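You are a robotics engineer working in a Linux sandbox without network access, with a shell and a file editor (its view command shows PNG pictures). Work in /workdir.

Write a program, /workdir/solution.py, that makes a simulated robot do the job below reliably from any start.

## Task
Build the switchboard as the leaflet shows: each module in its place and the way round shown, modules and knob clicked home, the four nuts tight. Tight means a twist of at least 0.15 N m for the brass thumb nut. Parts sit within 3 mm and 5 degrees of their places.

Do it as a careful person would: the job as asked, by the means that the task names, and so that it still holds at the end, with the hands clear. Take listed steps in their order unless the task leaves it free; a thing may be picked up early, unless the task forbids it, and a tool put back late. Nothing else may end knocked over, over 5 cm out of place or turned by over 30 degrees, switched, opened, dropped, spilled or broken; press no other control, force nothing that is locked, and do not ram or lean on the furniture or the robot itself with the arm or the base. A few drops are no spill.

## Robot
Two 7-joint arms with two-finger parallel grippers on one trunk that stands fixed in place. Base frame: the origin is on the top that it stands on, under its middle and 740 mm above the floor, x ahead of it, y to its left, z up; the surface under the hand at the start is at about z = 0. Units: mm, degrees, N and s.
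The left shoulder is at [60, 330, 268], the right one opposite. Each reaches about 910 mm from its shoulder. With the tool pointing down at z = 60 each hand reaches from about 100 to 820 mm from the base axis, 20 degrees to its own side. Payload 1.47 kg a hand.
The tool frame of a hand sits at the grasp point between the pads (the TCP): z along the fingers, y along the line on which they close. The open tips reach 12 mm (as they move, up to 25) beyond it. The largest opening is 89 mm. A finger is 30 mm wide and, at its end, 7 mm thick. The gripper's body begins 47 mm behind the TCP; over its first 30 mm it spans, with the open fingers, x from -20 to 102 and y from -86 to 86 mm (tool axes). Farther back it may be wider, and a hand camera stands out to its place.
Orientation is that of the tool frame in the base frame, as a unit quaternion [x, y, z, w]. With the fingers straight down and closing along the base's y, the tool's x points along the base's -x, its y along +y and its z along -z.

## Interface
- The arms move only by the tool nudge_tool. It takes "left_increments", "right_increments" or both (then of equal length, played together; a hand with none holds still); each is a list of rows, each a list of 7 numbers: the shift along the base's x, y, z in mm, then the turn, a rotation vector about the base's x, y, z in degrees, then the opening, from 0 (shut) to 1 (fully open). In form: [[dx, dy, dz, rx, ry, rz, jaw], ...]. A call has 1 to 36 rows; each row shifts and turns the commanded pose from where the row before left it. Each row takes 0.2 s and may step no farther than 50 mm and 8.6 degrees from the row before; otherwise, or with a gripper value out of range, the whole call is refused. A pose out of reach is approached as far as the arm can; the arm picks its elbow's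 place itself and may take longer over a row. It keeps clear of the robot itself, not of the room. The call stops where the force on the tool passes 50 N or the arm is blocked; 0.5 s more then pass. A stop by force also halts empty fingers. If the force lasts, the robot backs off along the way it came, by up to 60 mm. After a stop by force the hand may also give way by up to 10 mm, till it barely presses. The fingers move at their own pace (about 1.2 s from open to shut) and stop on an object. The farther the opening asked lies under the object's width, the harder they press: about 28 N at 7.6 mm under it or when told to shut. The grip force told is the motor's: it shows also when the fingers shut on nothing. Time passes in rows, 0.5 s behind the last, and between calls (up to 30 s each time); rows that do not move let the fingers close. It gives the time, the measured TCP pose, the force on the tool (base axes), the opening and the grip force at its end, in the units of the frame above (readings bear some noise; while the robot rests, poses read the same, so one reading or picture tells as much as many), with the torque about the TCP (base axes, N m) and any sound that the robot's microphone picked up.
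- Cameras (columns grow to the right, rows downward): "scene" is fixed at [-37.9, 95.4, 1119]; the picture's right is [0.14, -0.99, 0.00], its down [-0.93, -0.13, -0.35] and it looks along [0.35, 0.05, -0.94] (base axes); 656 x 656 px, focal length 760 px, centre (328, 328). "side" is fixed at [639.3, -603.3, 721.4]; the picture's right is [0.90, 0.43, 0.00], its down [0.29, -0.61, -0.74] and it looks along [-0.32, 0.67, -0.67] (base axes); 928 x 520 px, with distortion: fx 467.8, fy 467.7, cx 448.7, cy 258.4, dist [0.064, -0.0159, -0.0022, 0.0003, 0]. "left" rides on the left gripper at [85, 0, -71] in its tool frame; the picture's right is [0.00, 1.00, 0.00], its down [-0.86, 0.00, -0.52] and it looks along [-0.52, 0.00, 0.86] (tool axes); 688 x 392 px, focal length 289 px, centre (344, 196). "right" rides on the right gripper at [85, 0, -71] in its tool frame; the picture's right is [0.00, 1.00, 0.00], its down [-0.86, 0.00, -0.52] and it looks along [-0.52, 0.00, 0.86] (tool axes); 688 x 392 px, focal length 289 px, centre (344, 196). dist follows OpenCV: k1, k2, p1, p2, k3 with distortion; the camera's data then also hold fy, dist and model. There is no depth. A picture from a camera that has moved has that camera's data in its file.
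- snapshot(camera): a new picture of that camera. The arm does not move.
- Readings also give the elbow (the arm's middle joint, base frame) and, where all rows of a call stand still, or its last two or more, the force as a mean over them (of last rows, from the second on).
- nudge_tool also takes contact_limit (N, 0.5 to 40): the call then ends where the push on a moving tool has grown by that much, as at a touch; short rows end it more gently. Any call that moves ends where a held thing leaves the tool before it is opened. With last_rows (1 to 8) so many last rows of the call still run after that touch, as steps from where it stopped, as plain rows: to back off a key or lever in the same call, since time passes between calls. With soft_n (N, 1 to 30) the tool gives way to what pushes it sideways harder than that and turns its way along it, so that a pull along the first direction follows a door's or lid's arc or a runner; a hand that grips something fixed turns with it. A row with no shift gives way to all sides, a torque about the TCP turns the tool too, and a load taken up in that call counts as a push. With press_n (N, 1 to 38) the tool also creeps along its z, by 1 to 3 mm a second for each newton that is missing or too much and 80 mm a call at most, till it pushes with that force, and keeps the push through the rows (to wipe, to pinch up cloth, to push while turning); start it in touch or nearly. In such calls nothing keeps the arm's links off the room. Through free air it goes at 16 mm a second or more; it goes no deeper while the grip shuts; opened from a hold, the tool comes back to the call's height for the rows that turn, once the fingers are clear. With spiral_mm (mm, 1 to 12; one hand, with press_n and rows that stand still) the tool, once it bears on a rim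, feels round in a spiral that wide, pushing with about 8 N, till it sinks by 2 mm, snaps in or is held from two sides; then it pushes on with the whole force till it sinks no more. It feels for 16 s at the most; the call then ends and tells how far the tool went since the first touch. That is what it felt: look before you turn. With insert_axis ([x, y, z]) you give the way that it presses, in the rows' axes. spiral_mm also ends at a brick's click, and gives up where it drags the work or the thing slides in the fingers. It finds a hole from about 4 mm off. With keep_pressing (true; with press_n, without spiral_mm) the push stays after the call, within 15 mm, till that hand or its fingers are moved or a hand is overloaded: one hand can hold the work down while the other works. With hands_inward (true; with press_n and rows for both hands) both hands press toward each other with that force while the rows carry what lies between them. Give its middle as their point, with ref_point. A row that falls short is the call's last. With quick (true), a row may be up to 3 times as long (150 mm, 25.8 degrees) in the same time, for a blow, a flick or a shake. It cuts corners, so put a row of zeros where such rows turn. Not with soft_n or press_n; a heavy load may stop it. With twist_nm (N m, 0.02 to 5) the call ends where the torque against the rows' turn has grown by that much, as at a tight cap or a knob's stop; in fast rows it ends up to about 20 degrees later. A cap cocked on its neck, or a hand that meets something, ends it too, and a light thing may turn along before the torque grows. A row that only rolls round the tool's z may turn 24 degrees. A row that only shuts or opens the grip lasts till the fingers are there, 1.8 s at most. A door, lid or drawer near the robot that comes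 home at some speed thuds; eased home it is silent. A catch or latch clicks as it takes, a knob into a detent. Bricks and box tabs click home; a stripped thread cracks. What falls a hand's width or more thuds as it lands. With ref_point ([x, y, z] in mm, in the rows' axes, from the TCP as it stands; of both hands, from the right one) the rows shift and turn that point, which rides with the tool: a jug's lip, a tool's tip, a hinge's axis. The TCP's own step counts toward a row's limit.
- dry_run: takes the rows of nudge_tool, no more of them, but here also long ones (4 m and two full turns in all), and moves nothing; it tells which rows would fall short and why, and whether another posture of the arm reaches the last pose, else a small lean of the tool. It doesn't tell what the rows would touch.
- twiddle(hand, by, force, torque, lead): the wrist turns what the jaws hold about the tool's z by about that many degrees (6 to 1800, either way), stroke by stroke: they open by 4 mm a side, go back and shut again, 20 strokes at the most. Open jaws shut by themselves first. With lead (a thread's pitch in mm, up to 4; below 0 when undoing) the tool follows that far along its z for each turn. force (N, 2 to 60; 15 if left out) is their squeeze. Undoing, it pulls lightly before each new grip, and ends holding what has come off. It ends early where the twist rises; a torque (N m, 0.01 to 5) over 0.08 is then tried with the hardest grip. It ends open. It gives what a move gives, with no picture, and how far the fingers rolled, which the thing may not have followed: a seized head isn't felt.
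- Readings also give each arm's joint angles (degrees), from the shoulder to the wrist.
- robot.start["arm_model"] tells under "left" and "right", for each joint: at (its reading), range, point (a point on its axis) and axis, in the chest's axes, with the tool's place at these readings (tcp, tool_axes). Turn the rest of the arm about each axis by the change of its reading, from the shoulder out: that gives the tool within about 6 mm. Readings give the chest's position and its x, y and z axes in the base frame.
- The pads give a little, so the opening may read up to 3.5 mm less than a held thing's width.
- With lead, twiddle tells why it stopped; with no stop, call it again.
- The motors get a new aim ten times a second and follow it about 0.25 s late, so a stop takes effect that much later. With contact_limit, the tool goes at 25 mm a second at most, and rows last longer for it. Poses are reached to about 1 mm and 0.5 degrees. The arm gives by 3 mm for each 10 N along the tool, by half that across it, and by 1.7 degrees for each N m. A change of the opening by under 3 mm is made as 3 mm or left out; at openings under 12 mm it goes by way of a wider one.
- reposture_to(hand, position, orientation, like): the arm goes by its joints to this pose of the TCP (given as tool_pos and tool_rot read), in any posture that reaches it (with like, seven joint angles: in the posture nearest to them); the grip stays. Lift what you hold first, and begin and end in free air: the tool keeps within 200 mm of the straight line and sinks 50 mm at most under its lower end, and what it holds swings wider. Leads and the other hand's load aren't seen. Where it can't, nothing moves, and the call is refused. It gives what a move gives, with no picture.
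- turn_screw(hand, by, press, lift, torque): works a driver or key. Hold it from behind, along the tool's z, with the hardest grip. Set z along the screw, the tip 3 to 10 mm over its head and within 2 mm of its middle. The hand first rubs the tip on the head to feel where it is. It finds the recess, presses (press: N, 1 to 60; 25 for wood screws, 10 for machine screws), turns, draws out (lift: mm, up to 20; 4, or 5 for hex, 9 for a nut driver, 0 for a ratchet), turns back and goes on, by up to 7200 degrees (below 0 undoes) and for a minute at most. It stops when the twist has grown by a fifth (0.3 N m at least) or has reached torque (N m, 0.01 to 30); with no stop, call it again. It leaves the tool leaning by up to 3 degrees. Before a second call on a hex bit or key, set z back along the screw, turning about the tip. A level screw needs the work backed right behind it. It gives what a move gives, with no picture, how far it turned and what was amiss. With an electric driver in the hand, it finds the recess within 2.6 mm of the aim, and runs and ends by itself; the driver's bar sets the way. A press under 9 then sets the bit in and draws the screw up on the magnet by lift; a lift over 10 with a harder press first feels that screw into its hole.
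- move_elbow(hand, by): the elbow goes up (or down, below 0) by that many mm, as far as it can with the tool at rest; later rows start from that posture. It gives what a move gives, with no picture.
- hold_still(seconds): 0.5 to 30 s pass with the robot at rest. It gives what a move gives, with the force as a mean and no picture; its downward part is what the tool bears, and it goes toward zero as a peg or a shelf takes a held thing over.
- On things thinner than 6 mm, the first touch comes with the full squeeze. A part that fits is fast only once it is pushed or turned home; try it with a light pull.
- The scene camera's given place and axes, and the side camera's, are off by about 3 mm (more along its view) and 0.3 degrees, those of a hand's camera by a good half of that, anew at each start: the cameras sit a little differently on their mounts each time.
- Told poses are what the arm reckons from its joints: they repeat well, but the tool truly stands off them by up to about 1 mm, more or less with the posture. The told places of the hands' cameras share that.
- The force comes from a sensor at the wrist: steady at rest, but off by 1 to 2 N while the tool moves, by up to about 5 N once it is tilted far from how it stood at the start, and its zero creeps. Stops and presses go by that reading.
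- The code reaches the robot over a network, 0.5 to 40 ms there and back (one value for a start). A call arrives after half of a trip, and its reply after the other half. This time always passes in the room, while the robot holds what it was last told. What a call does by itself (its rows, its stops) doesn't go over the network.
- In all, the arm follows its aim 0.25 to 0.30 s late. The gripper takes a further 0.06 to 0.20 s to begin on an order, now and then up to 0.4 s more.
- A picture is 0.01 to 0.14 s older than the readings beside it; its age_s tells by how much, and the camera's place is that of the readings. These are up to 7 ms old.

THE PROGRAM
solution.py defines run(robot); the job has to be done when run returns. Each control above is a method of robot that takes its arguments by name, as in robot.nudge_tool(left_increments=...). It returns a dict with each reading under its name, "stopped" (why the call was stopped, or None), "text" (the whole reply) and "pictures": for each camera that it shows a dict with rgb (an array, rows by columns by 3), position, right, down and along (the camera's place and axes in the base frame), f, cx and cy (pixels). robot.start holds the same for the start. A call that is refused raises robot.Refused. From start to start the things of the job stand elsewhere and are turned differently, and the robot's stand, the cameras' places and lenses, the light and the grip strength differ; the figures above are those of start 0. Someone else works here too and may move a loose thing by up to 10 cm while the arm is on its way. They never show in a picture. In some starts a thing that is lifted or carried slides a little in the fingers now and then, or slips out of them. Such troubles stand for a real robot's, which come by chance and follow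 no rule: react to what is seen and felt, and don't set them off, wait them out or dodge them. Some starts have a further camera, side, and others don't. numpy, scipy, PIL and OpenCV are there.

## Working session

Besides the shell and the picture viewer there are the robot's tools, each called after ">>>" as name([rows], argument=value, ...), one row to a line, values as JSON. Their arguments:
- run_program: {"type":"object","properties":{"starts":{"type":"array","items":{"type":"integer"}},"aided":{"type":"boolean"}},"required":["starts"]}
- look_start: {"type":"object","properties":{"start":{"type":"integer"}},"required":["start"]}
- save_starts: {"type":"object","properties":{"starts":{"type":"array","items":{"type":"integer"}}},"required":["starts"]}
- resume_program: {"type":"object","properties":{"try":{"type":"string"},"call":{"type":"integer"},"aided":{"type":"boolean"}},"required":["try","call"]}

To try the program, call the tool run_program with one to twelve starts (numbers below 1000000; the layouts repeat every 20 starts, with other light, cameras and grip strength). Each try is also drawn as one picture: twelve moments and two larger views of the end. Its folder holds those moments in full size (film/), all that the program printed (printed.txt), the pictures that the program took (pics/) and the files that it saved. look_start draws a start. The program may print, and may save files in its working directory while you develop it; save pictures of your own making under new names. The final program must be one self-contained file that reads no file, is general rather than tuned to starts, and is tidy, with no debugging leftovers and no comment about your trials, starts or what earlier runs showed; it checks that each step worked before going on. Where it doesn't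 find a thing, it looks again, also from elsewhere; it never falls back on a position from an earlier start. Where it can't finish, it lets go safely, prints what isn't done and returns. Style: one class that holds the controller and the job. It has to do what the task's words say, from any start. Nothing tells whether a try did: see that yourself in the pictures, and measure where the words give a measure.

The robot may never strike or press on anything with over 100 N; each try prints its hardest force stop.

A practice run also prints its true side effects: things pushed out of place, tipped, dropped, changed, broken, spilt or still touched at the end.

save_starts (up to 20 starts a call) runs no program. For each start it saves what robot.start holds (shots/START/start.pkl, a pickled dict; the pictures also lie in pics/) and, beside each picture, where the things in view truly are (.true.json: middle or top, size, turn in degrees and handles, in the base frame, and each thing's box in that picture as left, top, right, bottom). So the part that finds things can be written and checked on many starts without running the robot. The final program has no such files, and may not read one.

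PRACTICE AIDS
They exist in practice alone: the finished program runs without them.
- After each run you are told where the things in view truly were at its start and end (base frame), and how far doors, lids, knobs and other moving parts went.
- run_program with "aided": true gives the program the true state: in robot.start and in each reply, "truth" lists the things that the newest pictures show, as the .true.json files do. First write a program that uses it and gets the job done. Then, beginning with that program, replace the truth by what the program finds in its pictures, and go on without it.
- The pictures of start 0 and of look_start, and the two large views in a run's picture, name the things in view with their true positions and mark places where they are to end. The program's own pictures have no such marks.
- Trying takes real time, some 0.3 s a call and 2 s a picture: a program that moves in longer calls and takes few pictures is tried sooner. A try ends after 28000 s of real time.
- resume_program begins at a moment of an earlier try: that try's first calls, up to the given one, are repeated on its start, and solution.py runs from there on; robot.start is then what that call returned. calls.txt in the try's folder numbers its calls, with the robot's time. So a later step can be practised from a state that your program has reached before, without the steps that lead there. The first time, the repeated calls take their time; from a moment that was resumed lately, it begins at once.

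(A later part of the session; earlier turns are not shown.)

```bash
cd /workdir && cat src/a_head.py src/b1_shapes.py
```

```text
"""Builds the modular switchboard that the leaflet shows, with two arms and their hand cameras.

Lengths are mm, angles degrees, poses 4 x 4 matrices in the base frame. A part's own frame has its
origin under its middle, z out of its face and y toward the top of the leaflet's view from above.
"""
from functools import lru_cache
from itertools import product
from types import SimpleNamespace as Record

import cv2
import numpy as np
from scipy.spatial import ConvexHull
from scipy.spatial.transform import Rotation

HANDS = ("left", "right")
UP = np.array([0.0, 0.0, 1.0])
FULL_OPENING = 89.0
DOWNWARD = np.diag([-1.0, 1.0, -1.0, 1.0])
CAMERA_PLACE = np.array([85.0, 0.0, -71.0])
CAMERA_LEAN = 31.07

BOX_TOP, GRID_TOP, COVER_TOP, STUD_TOP, STRIP_TOP = 40.0, 46.0, 51.0, 66.0, 14.0
BODY_HEIGHT, CAP_TOP, KNOB_TOP, NUT_TOP = 18.0, 28.0, 16.0, 22.0
PLATE = (250.0, 170.0)
STUDS = ((-110, 68), (110, -68), (110, 68), (-110, -68))
WIDE = ("charger", "fan", "socket")
NARROW = ("lamp", "breaker", "rocker")
ROUND = ("knob", "nut")
# The leaflet's steps 3 to 5: each module with the middle of its slot on the grid.
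SLOTS = (("charger", 0, -37), ("fan", 0, 37), ("socket", -45, -37), ("socket", 45, -37),
         ("lamp", -56.25, 37), ("breaker", -78.75, 37),
         ("rocker", -33.75, 37), ("rocker", 33.75, 37), ("rocker", 56.25, 37),
         ("rocker", 78.75, 37), ("rocker", -78.75, -37), ("rocker", 78.75, -37))
STOCK = {"charger": 1, "fan": 1, "socket": 2, "lamp": 1, "breaker": 1, "rocker": 6, "knob": 1, "nut": 4}

# How each material differs from the green mat around it, as the mean and the spread of three
# logarithms: red against blue, green against both, and brightness.
COLOURS = {"black": ((0.06, -0.12, -0.9), (0.08, 0.07, 0.5)), "white": ((0.11, -0.15, 0.6), (0.045, 0.04, 0.4)),
           "grey": ((0.0, -0.15, 0.1), (0.04, 0.04, 0.35)), "blue": ((-0.52, -0.13, 0.05), (0.13, 0.05, 0.45)),
           "red": ((1.0, -0.44, -0.4), (0.38, 0.15, 0.5)), "orange": ((1.3, -0.05, -0.3), (0.35, 0.1, 0.5)),
           "brass": ((1.2, 0.15, 0.0), (0.35, 0.15, 0.7)), "wood": ((0.6, -0.16, -0.35), (0.18, 0.07, 0.55)),
           "beige": ((0.34, -0.1, 0.7), (0.07, 0.04, 0.3))}
MATERIALS = tuple(COLOURS)


# ---------------------------------------------------------------- poses

def pose(place=(0, 0, 0), yaw=0.0, pitch=0.0, roll=0.0):
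    (sy, sp, sr), (cy, cp, cr) = (f(np.radians([yaw, pitch, roll])) for f in (np.sin, np.cos))
    return np.array([[cy * cp, cy * sp * sr - sy * cr, cy * sp * cr + sy * sr, place[0]],
                     [sy * cp, sy * sp * sr + cy * cr, sy * sp * cr - cy * sr, place[1]],
                     [-sp, cp * sr, cp * cr, place[2]], [0, 0, 0, 1]])


def tool_pose(place, yaw=0.0, pitch=0.0, roll=0.0):
    """A hand's pose; with all angles zero it points down and its camera is toward the robot."""
    return pose(place, yaw, pitch, roll) @ DOWNWARD


def tool_numbers(tool):
    """The place, yaw, pitch and roll that give this pose in tool_pose."""
    m = tool @ DOWNWARD
    angles = np.arctan2(m[1, 0], m[0, 0]), -np.arcsin(np.clip(m[2, 0], -1, 1)), np.arctan2(m[2, 1], m[2, 2])
    return np.r_[tool[:3, 3], np.degrees(angles)]


def inverse(frame):
    result = np.eye(4)
    result[:3, :3] = frame[:3, :3].T
    result[:3, 3] = -frame[:3, :3].T @ frame[:3, 3]
    return result


def apply(frame, points):
    return np.asarray(points, float) @ frame[:3, :3].T + frame[:3, 3]


def shifted(frame, by):
    result = frame.copy()
    result[:3, 3] += by
    return result


def small_move(step):
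    """The pose made of a shift and a rotation vector."""
    result = pose(step[:3])
    result[:3, :3] = Rotation.from_rotvec(step[3:], degrees=True).as_matrix()
    return result


def difference(start, end):
    """The shift and rotation vector, in the base's axes, that lead from one pose to another."""
    turn = Rotation.from_matrix(end[:3, :3] @ start[:3, :3].T).as_rotvec(degrees=True)
    return np.r_[end[:3, 3] - start[:3, 3], turn]


def heading(vector):
    return np.degrees(np.arctan2(vector[1], vector[0]))


def wrap(angle):
    return (angle + 180) % 360 - 180


def norm(vectors):
    return np.linalg.norm(vectors, axis=-1)


def unit(vectors):
    return vectors / (norm(vectors)[..., None] + 1e-12)



# ---------------------------------------------------------------- shapes

def oblong(width, height, x=0.0, y=0.0):
    return np.array([[-1, -1], [1, -1], [1, 1], [-1, 1]]) * [width / 2, height / 2] + [x, y]


def disc(diameter, x=0.0, y=0.0):
    angles = np.linspace(0, 2 * np.pi, 16, endpoint=False)
    return np.c_[np.cos(angles), np.sin(angles)] * diameter * 0.507 + [x, y]


def ring(outline, height):
    return np.c_[outline, np.full(len(outline), height)]


def edge_rows(start, end, faces, spacing, smooth=False):
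    """Points along an edge, each with the edge's way and the normals of the two faces that meet there."""
    count = max(1, round(norm(end - start) / spacing))
    return [np.r_[start + (end - start) * (i + 0.5) / count, unit(end - start), faces[0], faces[1], smooth]
            for i in range(count)]


def face_rows(polygon, normal, material, spacing):
    """Points all over a face, each with the face's normal, its share of the area and its material."""
    axes = np.array([unit(polygon[1] - polygon[0]), unit(np.cross(normal, polygon[1] - polygon[0]))])
    flat = (polygon - polygon[0]) @ axes.T
    low, size = flat.min(0), np.ptp(flat, axis=0)
    counts = np.ceil(size / spacing).astype(int)
    cells = low + (np.argwhere(np.ones(counts)) + 0.5) * size / counts
    return [np.r_[polygon[0] + cell @ axes, normal, np.prod(size / counts), MATERIALS.index(material)]
            for cell in cells[within(flat, cells)]]


def within(outline, points):
    sides, offsets = np.roll(outline, -1, 0) - outline, points[:, None] - outline
    return (sides[:, 0] * offsets[..., 1] >= sides[:, 1] * offsets[..., 0]).all(1)


def prism(outline, bottom, top, material, top_outline=None, spacing=2.0):
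    """A convex solid between two level outlines."""
    low, high = ring(outline, bottom), ring(outline if top_outline is None else top_outline, top)
    sides = unit(np.cross(low - np.roll(low, 1, 0), high - low))
    edges, faces = [], face_rows(high, UP, material, spacing) + face_rows(low[::-1], -UP, material, spacing)
    for i, side in enumerate(sides):
        edges += edge_rows(high[i - 1], high[i], (UP, side), spacing) + edge_rows(low[i - 1], low[i], (-UP, side), spacing)
        edges += edge_rows(low[i - 1], high[i - 1], (sides[i - 1], side), spacing, smooth=len(sides) > 4)
        faces += face_rows(np.array([low[i - 1], low[i], high[i], high[i - 1]]), side, material, spacing)
    planes = np.c_[np.vstack([sides, UP, -UP]), -np.r_[(sides * low).sum(1), top, -bottom]]
    return Record(edges=np.array(edges), faces=np.array(faces), solids=[planes], corners=np.vstack([low, high]))


def marked(shape, outlines, height, material=None, spacing=2.0):
    """The shape with patches of another material on its top; without a material they are openings."""
    edges, faces = list(shape.edges), shape.faces.copy()
    for outline in outlines:
        border = ring(outline, height)
        edges += [row for i in range(len(border)) for row in edge_rows(border[i - 1], border[i], (UP, UP), spacing)]
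        inside = within(outline, faces[:, :2]) & (np.abs(faces[:, 2] - height) < 0.01)
        if material:
            faces[inside, 7] = MATERIALS.index(material)
        else:
            faces = faces[~inside]
    return Record(edges=np.array(edges), faces=faces, solids=shape.solids, corners=shape.corners)


def moved(shape, frame):
    def carry(rows, vectors):
        turned = [rows[:, 3 * i:3 * i + 3] @ frame[:3, :3].T for i in range(1, vectors + 1)]
        return np.hstack([apply(frame, rows[:, :3]), *turned, rows[:, 3 * vectors + 3:]])
    return Record(edges=carry(shape.edges, 3), faces=carry(shape.faces, 1), corners=apply(frame, shape.corners),
                  solids=[planes @ inverse(frame) for planes in shape.solids])


def joined(*shapes):
    solids = [planes for shape in shapes for planes in shape.solids]
    faces = np.vstack([shape.faces for shape in shapes])
    outside = faces[:, :3] + 0.1 * faces[:, 3:6]
    faces = faces[np.all([(outside @ planes[:, :3].T + planes[:, 3]).max(1) > 0 for planes in solids], axis=0)]
    return Record(edges=np.vstack([shape.edges for shape in shapes]), solids=solids,
                  faces=np.random.default_rng(0).permutation(faces), corners=np.vstack([s.corners for s in shapes]))


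def module_shape(kind):
    body, cap = (41.1, 44.4) if kind in WIDE else (18.7, 22)
    colour = {"charger": "grey", "fan": "blue", "lamp": "red", "breaker": "black"}.get(kind, "white")
    face = prism(oblong(cap, 44.6), BODY_HEIGHT, CAP_TOP, colour)
    parts = [prism(oblong(body - 4.6, 33.8), 0, 3, "black", oblong(body, 38.4)),
             prism(oblong(body, 38.4), 3, BODY_HEIGHT, "black")]
    if kind == "charger":
        face = marked(face, [oblong(13.2, 5.35, 0, y) for y in (-9.2, 9.2)], CAP_TOP, "black")
    elif kind == "socket":
        pins = (8, 0, 9.5), (5.25, -10.2, -2.6), (5.25, 10.2, -2.6), (6.6, -9.45, -13.6), (6.6, 9.45, -13.6)
        face = marked(face, [disc(*pin) for pin in pins], CAP_TOP, "black")
    elif kind == "fan":
        parts.append(prism(disc(5.8), CAP_TOP, 37, "grey"))
    elif kind == "lamp":
        parts.append(prism(disc(14), CAP_TOP, 32, "red", disc(8)))
    elif kind == "breaker":
        parts.append(prism(oblong(11.3, 7.7, 0, -9), CAP_TOP, 35, "orange"))
    else:
        paddle = marked(prism(oblong(18.2, 40.3), -4, 0, "white"), [oblong(10, 4, 0, 14.5)], 0, "red")
        parts.append(moved(paddle, pose((0, 0, 30.5), roll=-4)))
    return joined(face, *parts)


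@lru_cache(None)
def shape_of(kind):
    holes = [disc(5.6, *stud) for stud in STUDS]
    if kind == "knob":
        return joined(prism(disc(26), 0, 14.2, "black"), prism(disc(26), 14.2, 16, "black", disc(22.5)))
    if kind == "nut":
        head = marked(prism(disc(22), 10.5, NUT_TOP, "brass"), [disc(4.9)], NUT_TOP, "black")
        return joined(prism(disc(14.8), 0, 10.5, "brass"), head)
    if kind == "studs":
        return joined(*(prism(disc(4.6, *stud), BOX_TOP, STUD_TOP - 1.5, "brass") for stud in STUDS))
    if kind == "box":
        return joined(marked(prism(oblong(*PLATE), 0, BOX_TOP, "wood", spacing=5), [oblong(194.4, 138.6)], BOX_TOP, spacing=5),
                      shape_of("studs"))
    if kind == "grid":
        slots = [oblong(41.85 if module in WIDE else 19.35, 39.3, x, y) for module, x, y in SLOTS]
        return joined(marked(prism(oblong(*PLATE), 0, GRID_TOP - BOX_TOP, "grey", spacing=5), slots + holes, GRID_TOP - BOX_TOP, spacing=5))
    if kind == "cover":
        windows = [oblong(181, 46.3, 0, y) for y in (-37, 37)]
        return joined(marked(prism(oblong(*PLATE), 0, COVER_TOP - GRID_TOP, "beige", spacing=5), windows + holes, COVER_TOP - GRID_TOP, spacing=5))
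    if kind == "leaflet":
        return joined(prism(oblong(160, 420, 80), 0, 267, "white", oblong(6, 420, 157), spacing=15))
    return module_shape(kind)


@lru_cache(None)
def rests_of(kind):
    """The poses in which a part can lie on the table, its middle over the origin; upright comes first."""
    points = shape_of(kind).corners
    middle, planes, rests = middle_of(kind), ConvexHull(points).equations, []
    downs = [-UP, (-1, 0, 0), UP] + ([] if kind in ROUND else [(1, 0, 0), (0, 1, 0), (0, -1, 0)])
    for down in downs:
        plane = planes[np.argmax((planes[:, :3] @ down) / -(planes[:, :3] @ middle + planes[:, 3]))]
        rest = pose()
        rest[:3, :3] = Rotation.align_vectors([-UP], [plane[:3]])[0].as_matrix()
        rests.append(shifted(rest, [*-apply(rest, middle)[:2], -plane[3]]))
    return rests


def middle_of(kind):
    return UP * {"knob": KNOB_TOP / 2, "nut": 13, "box": 0, "grid": 0, "cover": 0}.get(kind, 16)
```

```bash
cd /workdir && cat src/b2_edges.py src/b3_colours.py
```

```text
# ---------------------------------------------------------------- fitting shapes to edges in pictures

def make_view(picture, mount):
    told = pose(picture["position"])
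    told[:3, :3] = Rotation.from_matrix(np.c_[picture["right"], picture["down"], picture["along"]]).as_matrix()
    rgb = cv2.GaussianBlur(picture["rgb"].astype(np.float32), (0, 0), 0.7)
    usable = np.pad(np.ones(np.subtract(rgb.shape[:2], 6), np.uint8), 3)
    return Record(camera=told @ mount, focal=picture["f"], rgb=rgb, usable=usable,
                  centre=np.array([picture["cx"], picture["cy"]]) - 0.5)


def project(view, points):
    """The pixels of points that are given in the camera's own frame."""
    return points[..., :2] / points[..., 2:].clip(1) * view.focal + view.centre


def pixel_index(view, pixels):
    """Rows and columns for looking pixels up; those outside the picture land on its unusable border."""
    rows, columns = view.usable.shape
    return (pixels[..., 1] + 0.5).clip(0, rows - 1).astype(int), (pixels[..., 0] + 0.5).clip(0, columns - 1).astype(int)


def silhouette(view, points, margin):
    """The mask of the convex body with these corners, widened by so many pixels."""
    points, mask = apply(inverse(view.camera), points), np.zeros_like(view.usable)
    ahead, behind = points[points[:, 2] >= 15], points[points[:, 2] < 15, None]
    if len(ahead):
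        cuts = ahead + (behind - ahead) * (ahead[:, 2:] - 15) / (ahead[:, 2:] - behind[..., 2:])
        hull = cv2.convexHull(project(view, np.vstack([ahead, *cuts])).round().astype(np.int32))
        cv2.fillConvexPoly(mask, hull, 1)
        cv2.polylines(mask, [hull], True, 1, 2 * margin + 1)
    return mask > 0


def in_sight(shape, points, eye):
    """Which of the points on a shape aren't hidden from the eye by the shape itself."""
    rays, clear = unit(eye - points), np.ones(len(points), bool)
    for planes in shape.solids:
        gap, rate = -(points @ planes[:, :3].T + planes[:, 3] + 0.05), rays @ planes[:, :3].T + 1e-9
        enter, leave = np.where(rate < 0, gap / rate, 0.1).max(1), np.where(rate > 0, gap / rate, 1e9).min(1)
        clear &= enter.clip(0.1) >= leave
    return clear


def seen_edges(view, shape, frame):
    """The visible edge points of a shape at this pose in the camera's frame, their pixels and normals."""
    eye, edges = inverse(frame)[:3, 3], shape.edges
    first, second = (((eye - edges[:, :3]) * edges[:, i:i + 3]).sum(1) > 0 for i in (6, 9))
    pixels = project(view, apply(frame, edges[:, :3]))
    keep = np.where(edges[:, 12] > 0, first != second, first | second) & (view.usable[pixel_index(view, pixels)] > 0)
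    keep[keep] = in_sight(shape, edges[keep, :3], eye)
    edges, pixels = edges[keep], pixels[keep]
    along = unit(project(view, apply(frame, edges[:, :3] + 0.1 * edges[:, 3:6])) - pixels)
    return edges[:, :3], pixels, along[:, ::-1] * [1, -1]


def edge_profiles(view, pixels, normals, reach):
    """How sharply the picture changes across each edge point, in quarter pixels from -reach to reach."""
    offsets = np.arange(-4 * reach - 3, 4 * reach + 4)[:, None] / 4
    colours = 0
    for aside in (-1, 0, 1):
        at = ((pixels + aside * normals[:, ::-1] * [1, -1])[:, None] + offsets * normals[:, None]).astype(np.float32)
        colours = colours + cv2.remap(view.rgb, at[..., 0], at[..., 1], cv2.INTER_CUBIC, borderMode=cv2.BORDER_REPLICATE) / 3
    return norm(colours[:, 6:] - colours[:, :-6]) / np.sqrt(4 * colours[:, 3:-3].mean(2).clip(8) + 50)


def measure_edges(views, shape, placing, values, spread, reach):
    """Edge profiles in all views, and how far each edge point moves across itself with each value."""
    profiles, rates = [np.zeros((0, 8 * reach + 1))], [np.zeros((0, len(values)))]
    for view in views:
        points, pixels, normals = seen_edges(view, shape, placing(view, values))
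        if len(points):
            profiles.append(edge_profiles(view, pixels, normals, reach))
            moves = [project(view, apply(placing(view, values + step), points)) - pixels for step in np.diag(spread) / 100]
            rates.append((np.array(moves) * normals).sum(2).T * 100)
    return np.vstack(profiles), np.vstack(rates)


def best_shift(profiles, rates):
    """The change of the values, within one spread each, that lays most edge points on edges."""
    random, best = np.random.default_rng(0), np.zeros((1, rates.shape[1]))
    strength, rows = np.tanh(profiles / 3), np.arange(len(profiles))
    for width in (1, 0.35, 0.15):
        tries = np.vstack([best, (best + random.uniform(-width, width, (900 // len(best), *best.shape)).clip(-1, 1)).reshape(-1, best.shape[1])])
        columns = (4 * tries @ rates.T + profiles.shape[1] / 2).clip(0, profiles.shape[1] - 1).astype(int)
        best = tries[np.argsort(-strength[rows, columns].mean(1))[:12]]
    return best[0]


def align(views, shape, placing, spread, search=True):
    """Fits the values of placing(view, values), which gives the shape's pose in a view's camera frame.

    Returns them with the share of the visible edge points that lie on an edge, and their number.
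    """
    values, spread = np.zeros(len(spread)), np.array(spread, float)
    if search:
        profiles, rates = measure_edges(views, shape, placing, values, spread, 16)
        values += best_shift(profiles, rates) * spread if len(rates) else 0
    for reach in (3, 2, 2):
        profiles, rates = measure_edges(views, shape, placing, values, spread, reach)
        if len(rates) < 12:
            return values, 0.0, 0
        offsets, rows = np.arange(1 - 4 * reach, 4 * reach) / 4, np.arange(len(rates))
        before, middle, after = profiles[:, :-2], profiles[:, 1:-1], profiles[:, 2:]
        peaks = ((middle >= before) & (middle > after)) * middle
        i = (np.sqrt(peaks) * np.exp(-(offsets / reach) ** 2)).argmax(1)
        found = offsets[i] + ((before - after) / (before - 2 * middle + after).clip(None, -1e-6))[rows, i].clip(-1, 1) / 8
        trust, step = np.tanh(peaks[rows, i]) ** 2, np.zeros(len(values))
        for _ in range(5):
            weights = trust / (1 + ((found - rates @ step) / (0.25 * reach)) ** 2)
            step = np.linalg.solve((rates.T * weights) @ rates + np.eye(len(values)), (rates.T * weights) @ found - values / spread)
        values += step * spread
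    return values, float(np.mean(trust * np.exp(-((found - rates @ step) / 0.9) ** 2))), len(rates)


def slid(frame, values):
    """The pose shifted over the table and turned about the upright."""
    return shifted(pose(yaw=values[2]) @ shifted(frame, -frame[:3, 3]), frame[:3, 3] + [values[0], values[1], 0])


def fit_on_table(views, shape, frame, spread):
    values, quality, count = align(views, shape, lambda view, v: inverse(view.camera) @ slid(frame, v), spread)
    return slid(frame, values), quality, count


def fit_mount(views, shape, frame):
    """How a hand's camera truly sits on its mount, from views of one thing with the hand turned."""
    values, quality, _ = align(views, shape, lambda view, v: inverse(view.camera @ small_move(v[3:])) @ slid(frame, v),
                               (2, 2, 0.5, 2, 2, 4, 0.25, 0.25, 0.25), search=False)
    return slid(frame, values), small_move(values[3:]), quality


# ---------------------------------------------------------------- finding things by their colours

def colour_features(view):
    return np.log(view.rgb + 4) @ np.float32([[1, -0.5, 1 / 3], [0, 1, 1 / 3], [-1, -0.5, 1 / 3]])


def mat_colour(view):
    """The hue that the mat has in this camera: that of the greenest large part of the picture."""
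    hues = colour_features(view)[::3, ::3, :2].reshape(-1, 2)
    return np.median(hues[hues[:, 1] > np.percentile(hues[:, 1], 93) - 0.05], axis=0)


def weigh_colours(view, hue):
    """Adds where the mat is seen, and for each material how much each pixel speaks for it, from -1 to 1."""
    def spread_out(values):
        small = cv2.resize(values, None, fx=1 / 8, fy=1 / 8, interpolation=cv2.INTER_AREA)
        return cv2.resize(cv2.GaussianBlur(small, (0, 0), 4), values.shape[::-1])

    features = colour_features(view) - np.float32([*hue, 0])
    mat = 1 / (1 + np.square(features[..., :2] / np.float32([0.11, 0.07])).sum(2) ** 3)
    weights = mat * view.usable + np.float32(1e-4)
    features[..., 2] -= spread_out(weights * features[..., 2]) / spread_out(weights)
    view.mat = cv2.morphologyEx((mat > 0.5) * view.usable, cv2.MORPH_OPEN, np.ones((7, 7), np.uint8))
    view.foreign, view.evidence = mat < 0.5, np.empty((len(COLOURS), *mat.shape), np.float32)
    for layer, (mean, spread) in zip(view.evidence, COLOURS.values()):
        misfit = np.square((features - np.float32(mean)) / np.float32(spread)).sum(2)
        layer[:] = (1 - mat) * (1.2 / (1 + (misfit / 8) ** 2) - 0.2) - mat
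    view.open = view.usable.copy()


def on_level(view, pixels, height):
    """Where the rays through these pixels meet a level; rays that don't are taken very far."""
    rays = np.c_[(pixels - view.centre) / view.focal, np.ones(len(pixels))] @ view.camera[:3, :3].T
    return view.camera[:3, 3] + rays * (height - view.camera[2, 3]) / rays[:, 2:].clip(None, -1e-3)


def support(views, faces, frames):
    """For a shape at each of many poses: the summed evidence under its faces, and their pixels in view and in all."""
    result = np.zeros((3, len(frames)))
    for view in views:
        seen = (inverse(view.camera) @ frames).astype(np.float32)
        turn = seen[:, :3, :3].transpose(0, 2, 1)
        points = faces[:, :3].astype(np.float32) @ turn + seen[:, None, :3, 3]
        facing = -(points * (faces[:, 3:6].astype(np.float32) @ turn)).sum(2)
        areas = faces[:, 6] * facing.clip(0) * view.focal ** 2 / points[..., 2].clip(60) ** 3
        index = pixel_index(view, project(view, points))
        counted = areas * view.open[index]
        result += [(counted * view.evidence[(faces[:, 7].astype(int), *index)]).sum(1), counted.sum(1), areas.sum(1)]
    return result


def placed(rest, places):
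    """A rest pose brought to many places on the table, each given as x, y and yaw."""
    frames = np.tile(np.eye(4), (len(places), 1, 1))
    frames[:, :3, :3] = Rotation.from_euler("z", places[:, 2:], degrees=True).as_matrix()
    frames[:, :2, 3] = places[:, :2]
    return frames @ rest


def climb(views, shape, rest, places, steps, keep):
    """Moves each guess toward better support, in ever smaller steps, and keeps the best of them."""
    faces = shape.faces[:260] * np.r_[np.ones(6), max(1, len(shape.faces) / 260), 1]
    moves = np.vstack([np.zeros(3), np.eye(3), -np.eye(3)]) * steps
    for scale in (1, 1, 0.6, 0.4, 0.25, 0.15):
        tries = places[:, None] + scale * moves
        scores = support(views, faces, placed(rest, tries.reshape(-1, 3)))[0].reshape(len(places), -1)
        order = np.argsort(-scores.max(1))[:max(keep, len(places) * 2 // 3)]
        places, best = tries[order, scores[order].argmax(1)], scores[order].max(1)
    return list(zip(best, placed(rest, places)))


def judged(views, kind, frame, spread):
    """A thing fitted to its edges, with how well its colours and its edges bear it out."""
    shape, totals = shape_of(kind), np.zeros(3)
    frame, quality, _ = fit_on_table(views, shape, frame, spread)
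    for view in views:
        eye = apply(inverse(frame), view.camera[:3, 3])
        faces = shape.faces[((eye - shape.faces[:, :3]) * shape.faces[:, 3:6]).sum(1) > 0]
        totals += support([view], faces[in_sight(shape, faces[:, :3], eye)], frame[None])[:, 0]
    return Record(kind=kind, frame=frame, quality=quality, match=totals[0] / (totals[1] + 1),
                  shown=totals[1] / (totals[2] + 1), score=totals[0] * (0.3 + quality))


def recognise(views, place, height=0.0):
    """The small part that best explains what the views show at this place."""
    guesses = []
    for kind in STOCK:
        for number, rest in enumerate(rests_of(kind)):
            usual = number == 0 or (kind in NARROW and number in (1, 3))
            yaws = [0] if kind in ROUND and number != 1 else range(0, 360, 30)
            found = climb(views, shape_of(kind), shifted(rest, UP * height), np.array([[*place[:2], yaw] for yaw in yaws]), (5, 5, 12), 2)
            guesses += [(score * (1 if usual else 0.9), kind, frame, usual) for score, frame in found]
    guesses.sort(key=lambda guess: -guess[0])
    things, tried = [], []
    for score, kind, frame, usual in guesses[:8]:
        turns = (0,) if kind in ROUND else (0, 180) if kind in NARROW else (0, 90, 180, 270)
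        for variant in (frame @ pose(yaw=turn) for turn in turns if score > 0.8 * guesses[0][0]):
            if not any(kind == other and norm(difference(variant, known)) < 8 for other, known in tried):
                tried.append((kind, variant))
                things.append(judged(views, kind, variant, (2, 2, 4)))
                things[-1].score *= 1 if usual else 0.9
    return max(things, key=lambda thing: thing.score, default=None)


def find_large(views, kind, height, xs, ys, yaws):
    """The box, a plate or the leaflet, searched for at all these places and turns."""
    shape, rest, places = shape_of(kind), pose(UP * height), np.array(list(product(xs, ys, yaws)), float)
    coarse = np.concatenate([support(views, shape.faces[:120], placed(rest, some))[0]
                             for some in np.array_split(places, len(places) // 1000 + 1)])
    found = climb(views, shape, rest, places[np.argsort(-coarse)[:16]], (12, 12, 6), 3)
    turns = (0, 180) if kind == "grid" else (0,)
    return max((judged(views, kind, frame @ pose(yaw=turn), (5, 5, 2)) for _, frame in found for turn in turns),
               key=lambda thing: thing.score)


def blobs(view, farthest):
    """The places on the table of what is in view, not the mat and not yet explained; the largest first."""
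    spots = cv2.morphologyEx(view.foreign * view.open, cv2.MORPH_OPEN, np.ones((5, 5), np.uint8))
    _, _, stats, pixels = cv2.connectedComponentsWithStats(spots)
    places = on_level(view, pixels[1:], 12)
    ranges = norm(places - view.camera[:3, 3])
    areas = stats[1:, cv2.CC_STAT_AREA] * (apply(inverse(view.camera), places)[:, 2] / view.focal) ** 3 * view.focal / ranges
    return [places[i] for i in np.argsort(-areas) if areas[i] > 170 and ranges[i] < farthest]
```

```bash
cd /workdir && cat src/c_body.py dev/sol.py dev/t4.py dev/build.sh
```

```text
# ---------------------------------------------------------------- the robot's body and obstacles

def tip_reach(opening):
    """How far the fingertips stand beyond the TCP."""
    return float(np.interp(opening, (0, 12, 26, 34, 45, 55, 70, 89), (24.4, 24.9, 24.8, 24.3, 23.4, 22, 18.5, 12)))


def block(frame, size, rounding=0.0):
    """A box about the frame's origin, its upright edges rounded with this radius."""
    half = np.array(size, float) / 2
    return Record(frame=frame, back=inverse(frame), half=half, rounding=rounding, radius=norm(half))


def corners(solid):
    return apply(solid.frame, np.array(list(product((-1, 1), repeat=3))) * solid.half)


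def surface_points(solid, spacing):
    axes = [np.linspace(-1, 1, int(np.ceil(2 * half / spacing)) + 1) for half in solid.half]
    cells = np.array(list(product(*axes)))
    return apply(solid.frame, cells[np.abs(cells).max(1) == 1] * solid.half)


def distance(solid, points):
    over = np.abs(apply(solid.back, points)) - solid.half + [solid.rounding, solid.rounding, 0]
    across = norm(over[:, :2].clip(0)) + over[:, :2].max(1).clip(None, 0) - solid.rounding
    over = np.c_[across, over[:, 2]]
    return norm(over.clip(0)) + over.max(1).clip(None, 0)


def clearance(points, solids, enough=40.0):
    """The least distance from the points to any of the solids, counted up to enough."""
    middle = (points.min(0) + points.max(0)) / 2
    spread = norm(points - middle).max()
    near = [s for s in solids if norm(s.frame[:3, 3] - middle) < spread + s.radius + enough]
    return min([enough] + [distance(s, points).min() for s in near])


@lru_cache(None)
def finger_blocks(opening):
    """Tips, pads and links of both fingers, in the tool frame."""
    tip = tip_reach(opening)
    knuckle = np.array([np.interp(opening, (0, 45, 55, 89), values) for values in ((52, 70, 74, 85), (-36, -48, -52, -64))])
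    root = np.array([opening / 2 + 13, tip - 44])
    along = knuckle - root
    blocks = []
    for side in (pose(), pose(yaw=180)):
        link = pose((0, *(root + knuckle) / 2), roll=heading(along)) @ pose((0, 0, -9))
        blocks += [block(side @ pose((0, opening / 2 + 3.5, tip - 5)), (30, 7, 10)),
                   block(side @ pose((0, opening / 2 + 6.5, tip - 30)), (30, 13, 42)),
                   block(side @ link, (26, norm(along), 18))]
    return blocks


@lru_cache(None)
def hand_points(opening):
    """Points all over the fingers, and over the gripper's body with its camera, in the tool frame."""
    fingers = finger_blocks(opening)
    body = [block(pose((3, 0, -66)), (46, 102, 42)), block(pose((0, 0, -120)), (70, 100, 66)),
            block(pose((0, 0, -215)), (92, 92, 124)), block(pose((-43, 0, -96)), (26, 40, 36)),
            block(pose((88, 0, -80), pitch=-CAMERA_LEAN), (28, 34, 28)),
            block(pose((54, 0, -103), pitch=-CAMERA_LEAN), (56, 14, 10))]
    return (np.vstack([surface_points(b, 6) for b in fingers if b.half[0] == 15]),
            np.vstack([surface_points(b, 14) for b in body + [b for b in fingers if b.half[0] != 15]]))


def arm_model(start, hand):
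    model = start["arm_model"][hand]
    chest = pose(start["chest position"])
    chest[:3, :3] = np.transpose(start["chest axes"])
    tool = pose(model["tcp"])
    tool[:3, :3] = Rotation.from_matrix(np.transpose(model["tool_axes"])).as_matrix()
    axes = np.array(model["axis"]) @ chest[:3, :3].T
    return Record(zero=np.array(model["at"]), limits=np.array(model["range"]), tool=chest @ tool,
                  points=apply(chest, model["point"]), axes=axes / norm(axes)[:, None], sense=np.sign(axes[0, 2]))


def forward(arm, joints):
    """The tool's pose at these joint angles, with a point on each joint's axis and the axes."""
    turns = Rotation.from_rotvec(arm.axes * np.radians(joints - arm.zero)[:, None]).as_matrix()
    frame, points, axes = np.eye(4), np.empty((7, 3)), np.empty((7, 3))
    for i in range(7):
        points[i], axes[i] = apply(frame, arm.points[i]), frame[:3, :3] @ arm.axes[i]
        frame[:3, :3] = frame[:3, :3] @ turns[i]
        frame[:3, 3] = points[i] - frame[:3, :3] @ arm.points[i]
    return frame @ arm.tool, points, axes


def posture(arm, tool):
    """Joint angles that give this pose with the elbow straight up, or None if it is out of reach."""
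    wrist = apply(tool, (0, 0, -247)) - arm.points[0]
    if norm(wrist) > 725:
        return None
    bearing = heading(wrist + [60, 0, 0])
    twist = wrap(tool_numbers(tool)[3] - bearing - 180)
    joints = np.array([arm.sense * bearing, 0, 0, 110, 0, 70, -arm.sense * twist])
    for _ in range(30):
        now, points, axes = forward(arm, joints)
        error = np.r_[difference(now, tool) * np.repeat([1 / 300, np.pi / 180], 3), -np.radians(joints[2])]
        if np.abs(error).max() < 1e-3:
            joints[6] = wrap(joints[6])
            return joints
        rates = np.vstack([np.cross(axes, now[:3, 3] - points).T / 300, axes.T, np.eye(7)[2]])
        step = np.degrees(np.linalg.solve(rates.T @ rates + 1e-4 * np.eye(7), rates.T @ error))
        joints += step * min(1, 25 / np.abs(step).max())
    return None


def strain(joints):
    """How awkward a posture is: 0 if easy, about 1 at a joint's end, infinite out of reach."""
    if joints is None or joints[3] < 18 or joints[3] > 184 or joints[5] < -90 or abs(joints[4]) > 150:
        return np.inf
    excess = ((35 - joints[3]) / 20, (joints[3] - 166) / 14, (abs(joints[6]) - 145) / 35,
              (abs(joints[4]) - 50) / 70, (-joints[1] - 50) / 50)
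    return float(np.sum(np.clip(excess, 0, None)))

import glob,pickle,time,sys,os
exec(''.join(open(f).read() for f in sorted(glob.glob('/workdir/src/*.py'))))
np.set_printoptions(suppress=True,linewidth=200,precision=2)
NAMES={'wooden':'box','module':'grid','cover':'cover','rocker':'rocker','five-pin':'socket','trip':'breaker','fan':'fan','pilot':'lamp','charging':'charger','regulator':'knob'}
def true_frame(t):
    k=NAMES[t['name'].split()[0]]; x,y,z=t['centre']
    if t['tilt']>45:
        zc=17.5 if k=='breaker' else 16
        return k,pose((x,y,8.72+zc*.122),t['yaw'],-83)@pose((0,0,-zc))
    return k,pose((x,y,14 if k in('grid','cover') else 0),t['yaw'])
def blind(view,tool,w):
    for b in finger_blocks(w): view.usable[silhouette(view,apply(tool,corners(b)),4)]=0
def draw(view,items,gamma=.7,scale=1):
    im=(255*(view.rgb.clip(0,255)/255)**gamma).astype(np.uint8)[:,:,::-1].copy(); im[view.usable==0,2]=im[view.usable==0,2]//2+60
    im=cv2.resize(im,None,fx=scale,fy=scale,interpolation=cv2.INTER_CUBIC)
    for S,T in items:
        for q in seen_edges(view,S,inverse(view.camera)@T)[1]: cv2.circle(im,tuple(np.round(((q+.5)*scale-.5)*8).astype(int)),5,(255,255,0),-1,cv2.LINE_AA,3)
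    return im
def sheet(ims,cols,out='/workdir/pics/a.png'):
    H=max(i.shape[0] for i in ims);W=max(i.shape[1] for i in ims)
    ims=[cv2.copyMakeBorder(i,0,H-i.shape[0],0,W-i.shape[1],0) for i in ims]
    while len(ims)%cols: ims.append(ims[0]*0)
    cv2.imwrite(out,np.vstack([np.hstack(ims[i:i+cols]) for i in range(0,len(ims),cols)]))
from sol import *
mounts=pickle.load(open('mounts.pkl','rb')); ims=[]
for fi,f in enumerate(sorted(mounts)):
    d=pickle.load(open(f,'rb')); things=[true_frame(t) for t in d['truth']]; t0=time.time()
    hue={h:mat_colour(make_view(d['start'][h],np.eye(4))) for h in HANDS} if 'start' in d else None
    vs=[]
    for v in d['views']:
        if v['tag']!='survey': continue
        w=make_view(v['pic'],np.eye(4)); blind(w,v['tool'],89); weigh_colours(w,hue[v['hand']] if hue else mat_colour(w)); vs.append(w)
        if hue and np.abs(hue[v['hand']]-mat_colour(w)).max()>.02: print('hue',hue[v['hand']],mat_colour(w))
    P=np.vstack([on_level(w,np.argwhere(w.mat)[::7,::-1],0) for w in vs]); lo,hi=np.percentile(P,[.02,99.98],axis=0); t1=time.time()
    s=f"{f.split('/')[-2]} table {lo[:2].round()} {hi[:2].round()} "
    L=find_large(vs,'leaflet',0,range(500,640,25),np.arange(lo[1]+200,hi[1]-200,25),[0]); s+=f"leaf {L.frame[:2,3].round()} {heading(L.frame[:,0]):.1f} m{L.match:.2f} q{L.quality:.2f} | "
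    for w in vs: w.open[silhouette(w,apply(L.frame,shape_of('leaflet').corners),6)]=0
    for w in vs:
        m=np.zeros_like(w.open); cv2.fillConvexPoly(m,cv2.convexHull(cv2.findNonZero(w.mat)),1); w.open&=m
    for k in('box','cover','grid'):
        r=find_large(vs,k,0 if k=='box' else 14,range(100,560,30),np.arange(lo[1]+80,hi[1]-80,30),range(0,180,20)); T=[t[1] for t in things if t[0]==k][0]; e=difference(T,r.frame)[[0,1,5]]
        if k!='grid': e[2]=wrap(2*e[2])/2
        s+=f"{k} {e.round(1)} m{r.match:.2f} q{r.quality:.2f} "
    print(s,round(t1-t0,1),round(time.time()-t1,1))
#!/bin/bash
# build.sh lab file -> experiment;  build.sh [devfile] -> whole program
cd /workdir
if [ "$1" = lab ]; then cat src/a_head.py src/c_body.py dev/lab.py dev/$2 > solution.py
else cat src/*.py > solution.py; [ -n "$1" ] && cat dev/$1 >> solution.py; fi
python3 -c "import ast;ast.parse(open('solution.py').read())" && wc -l solution.py
```

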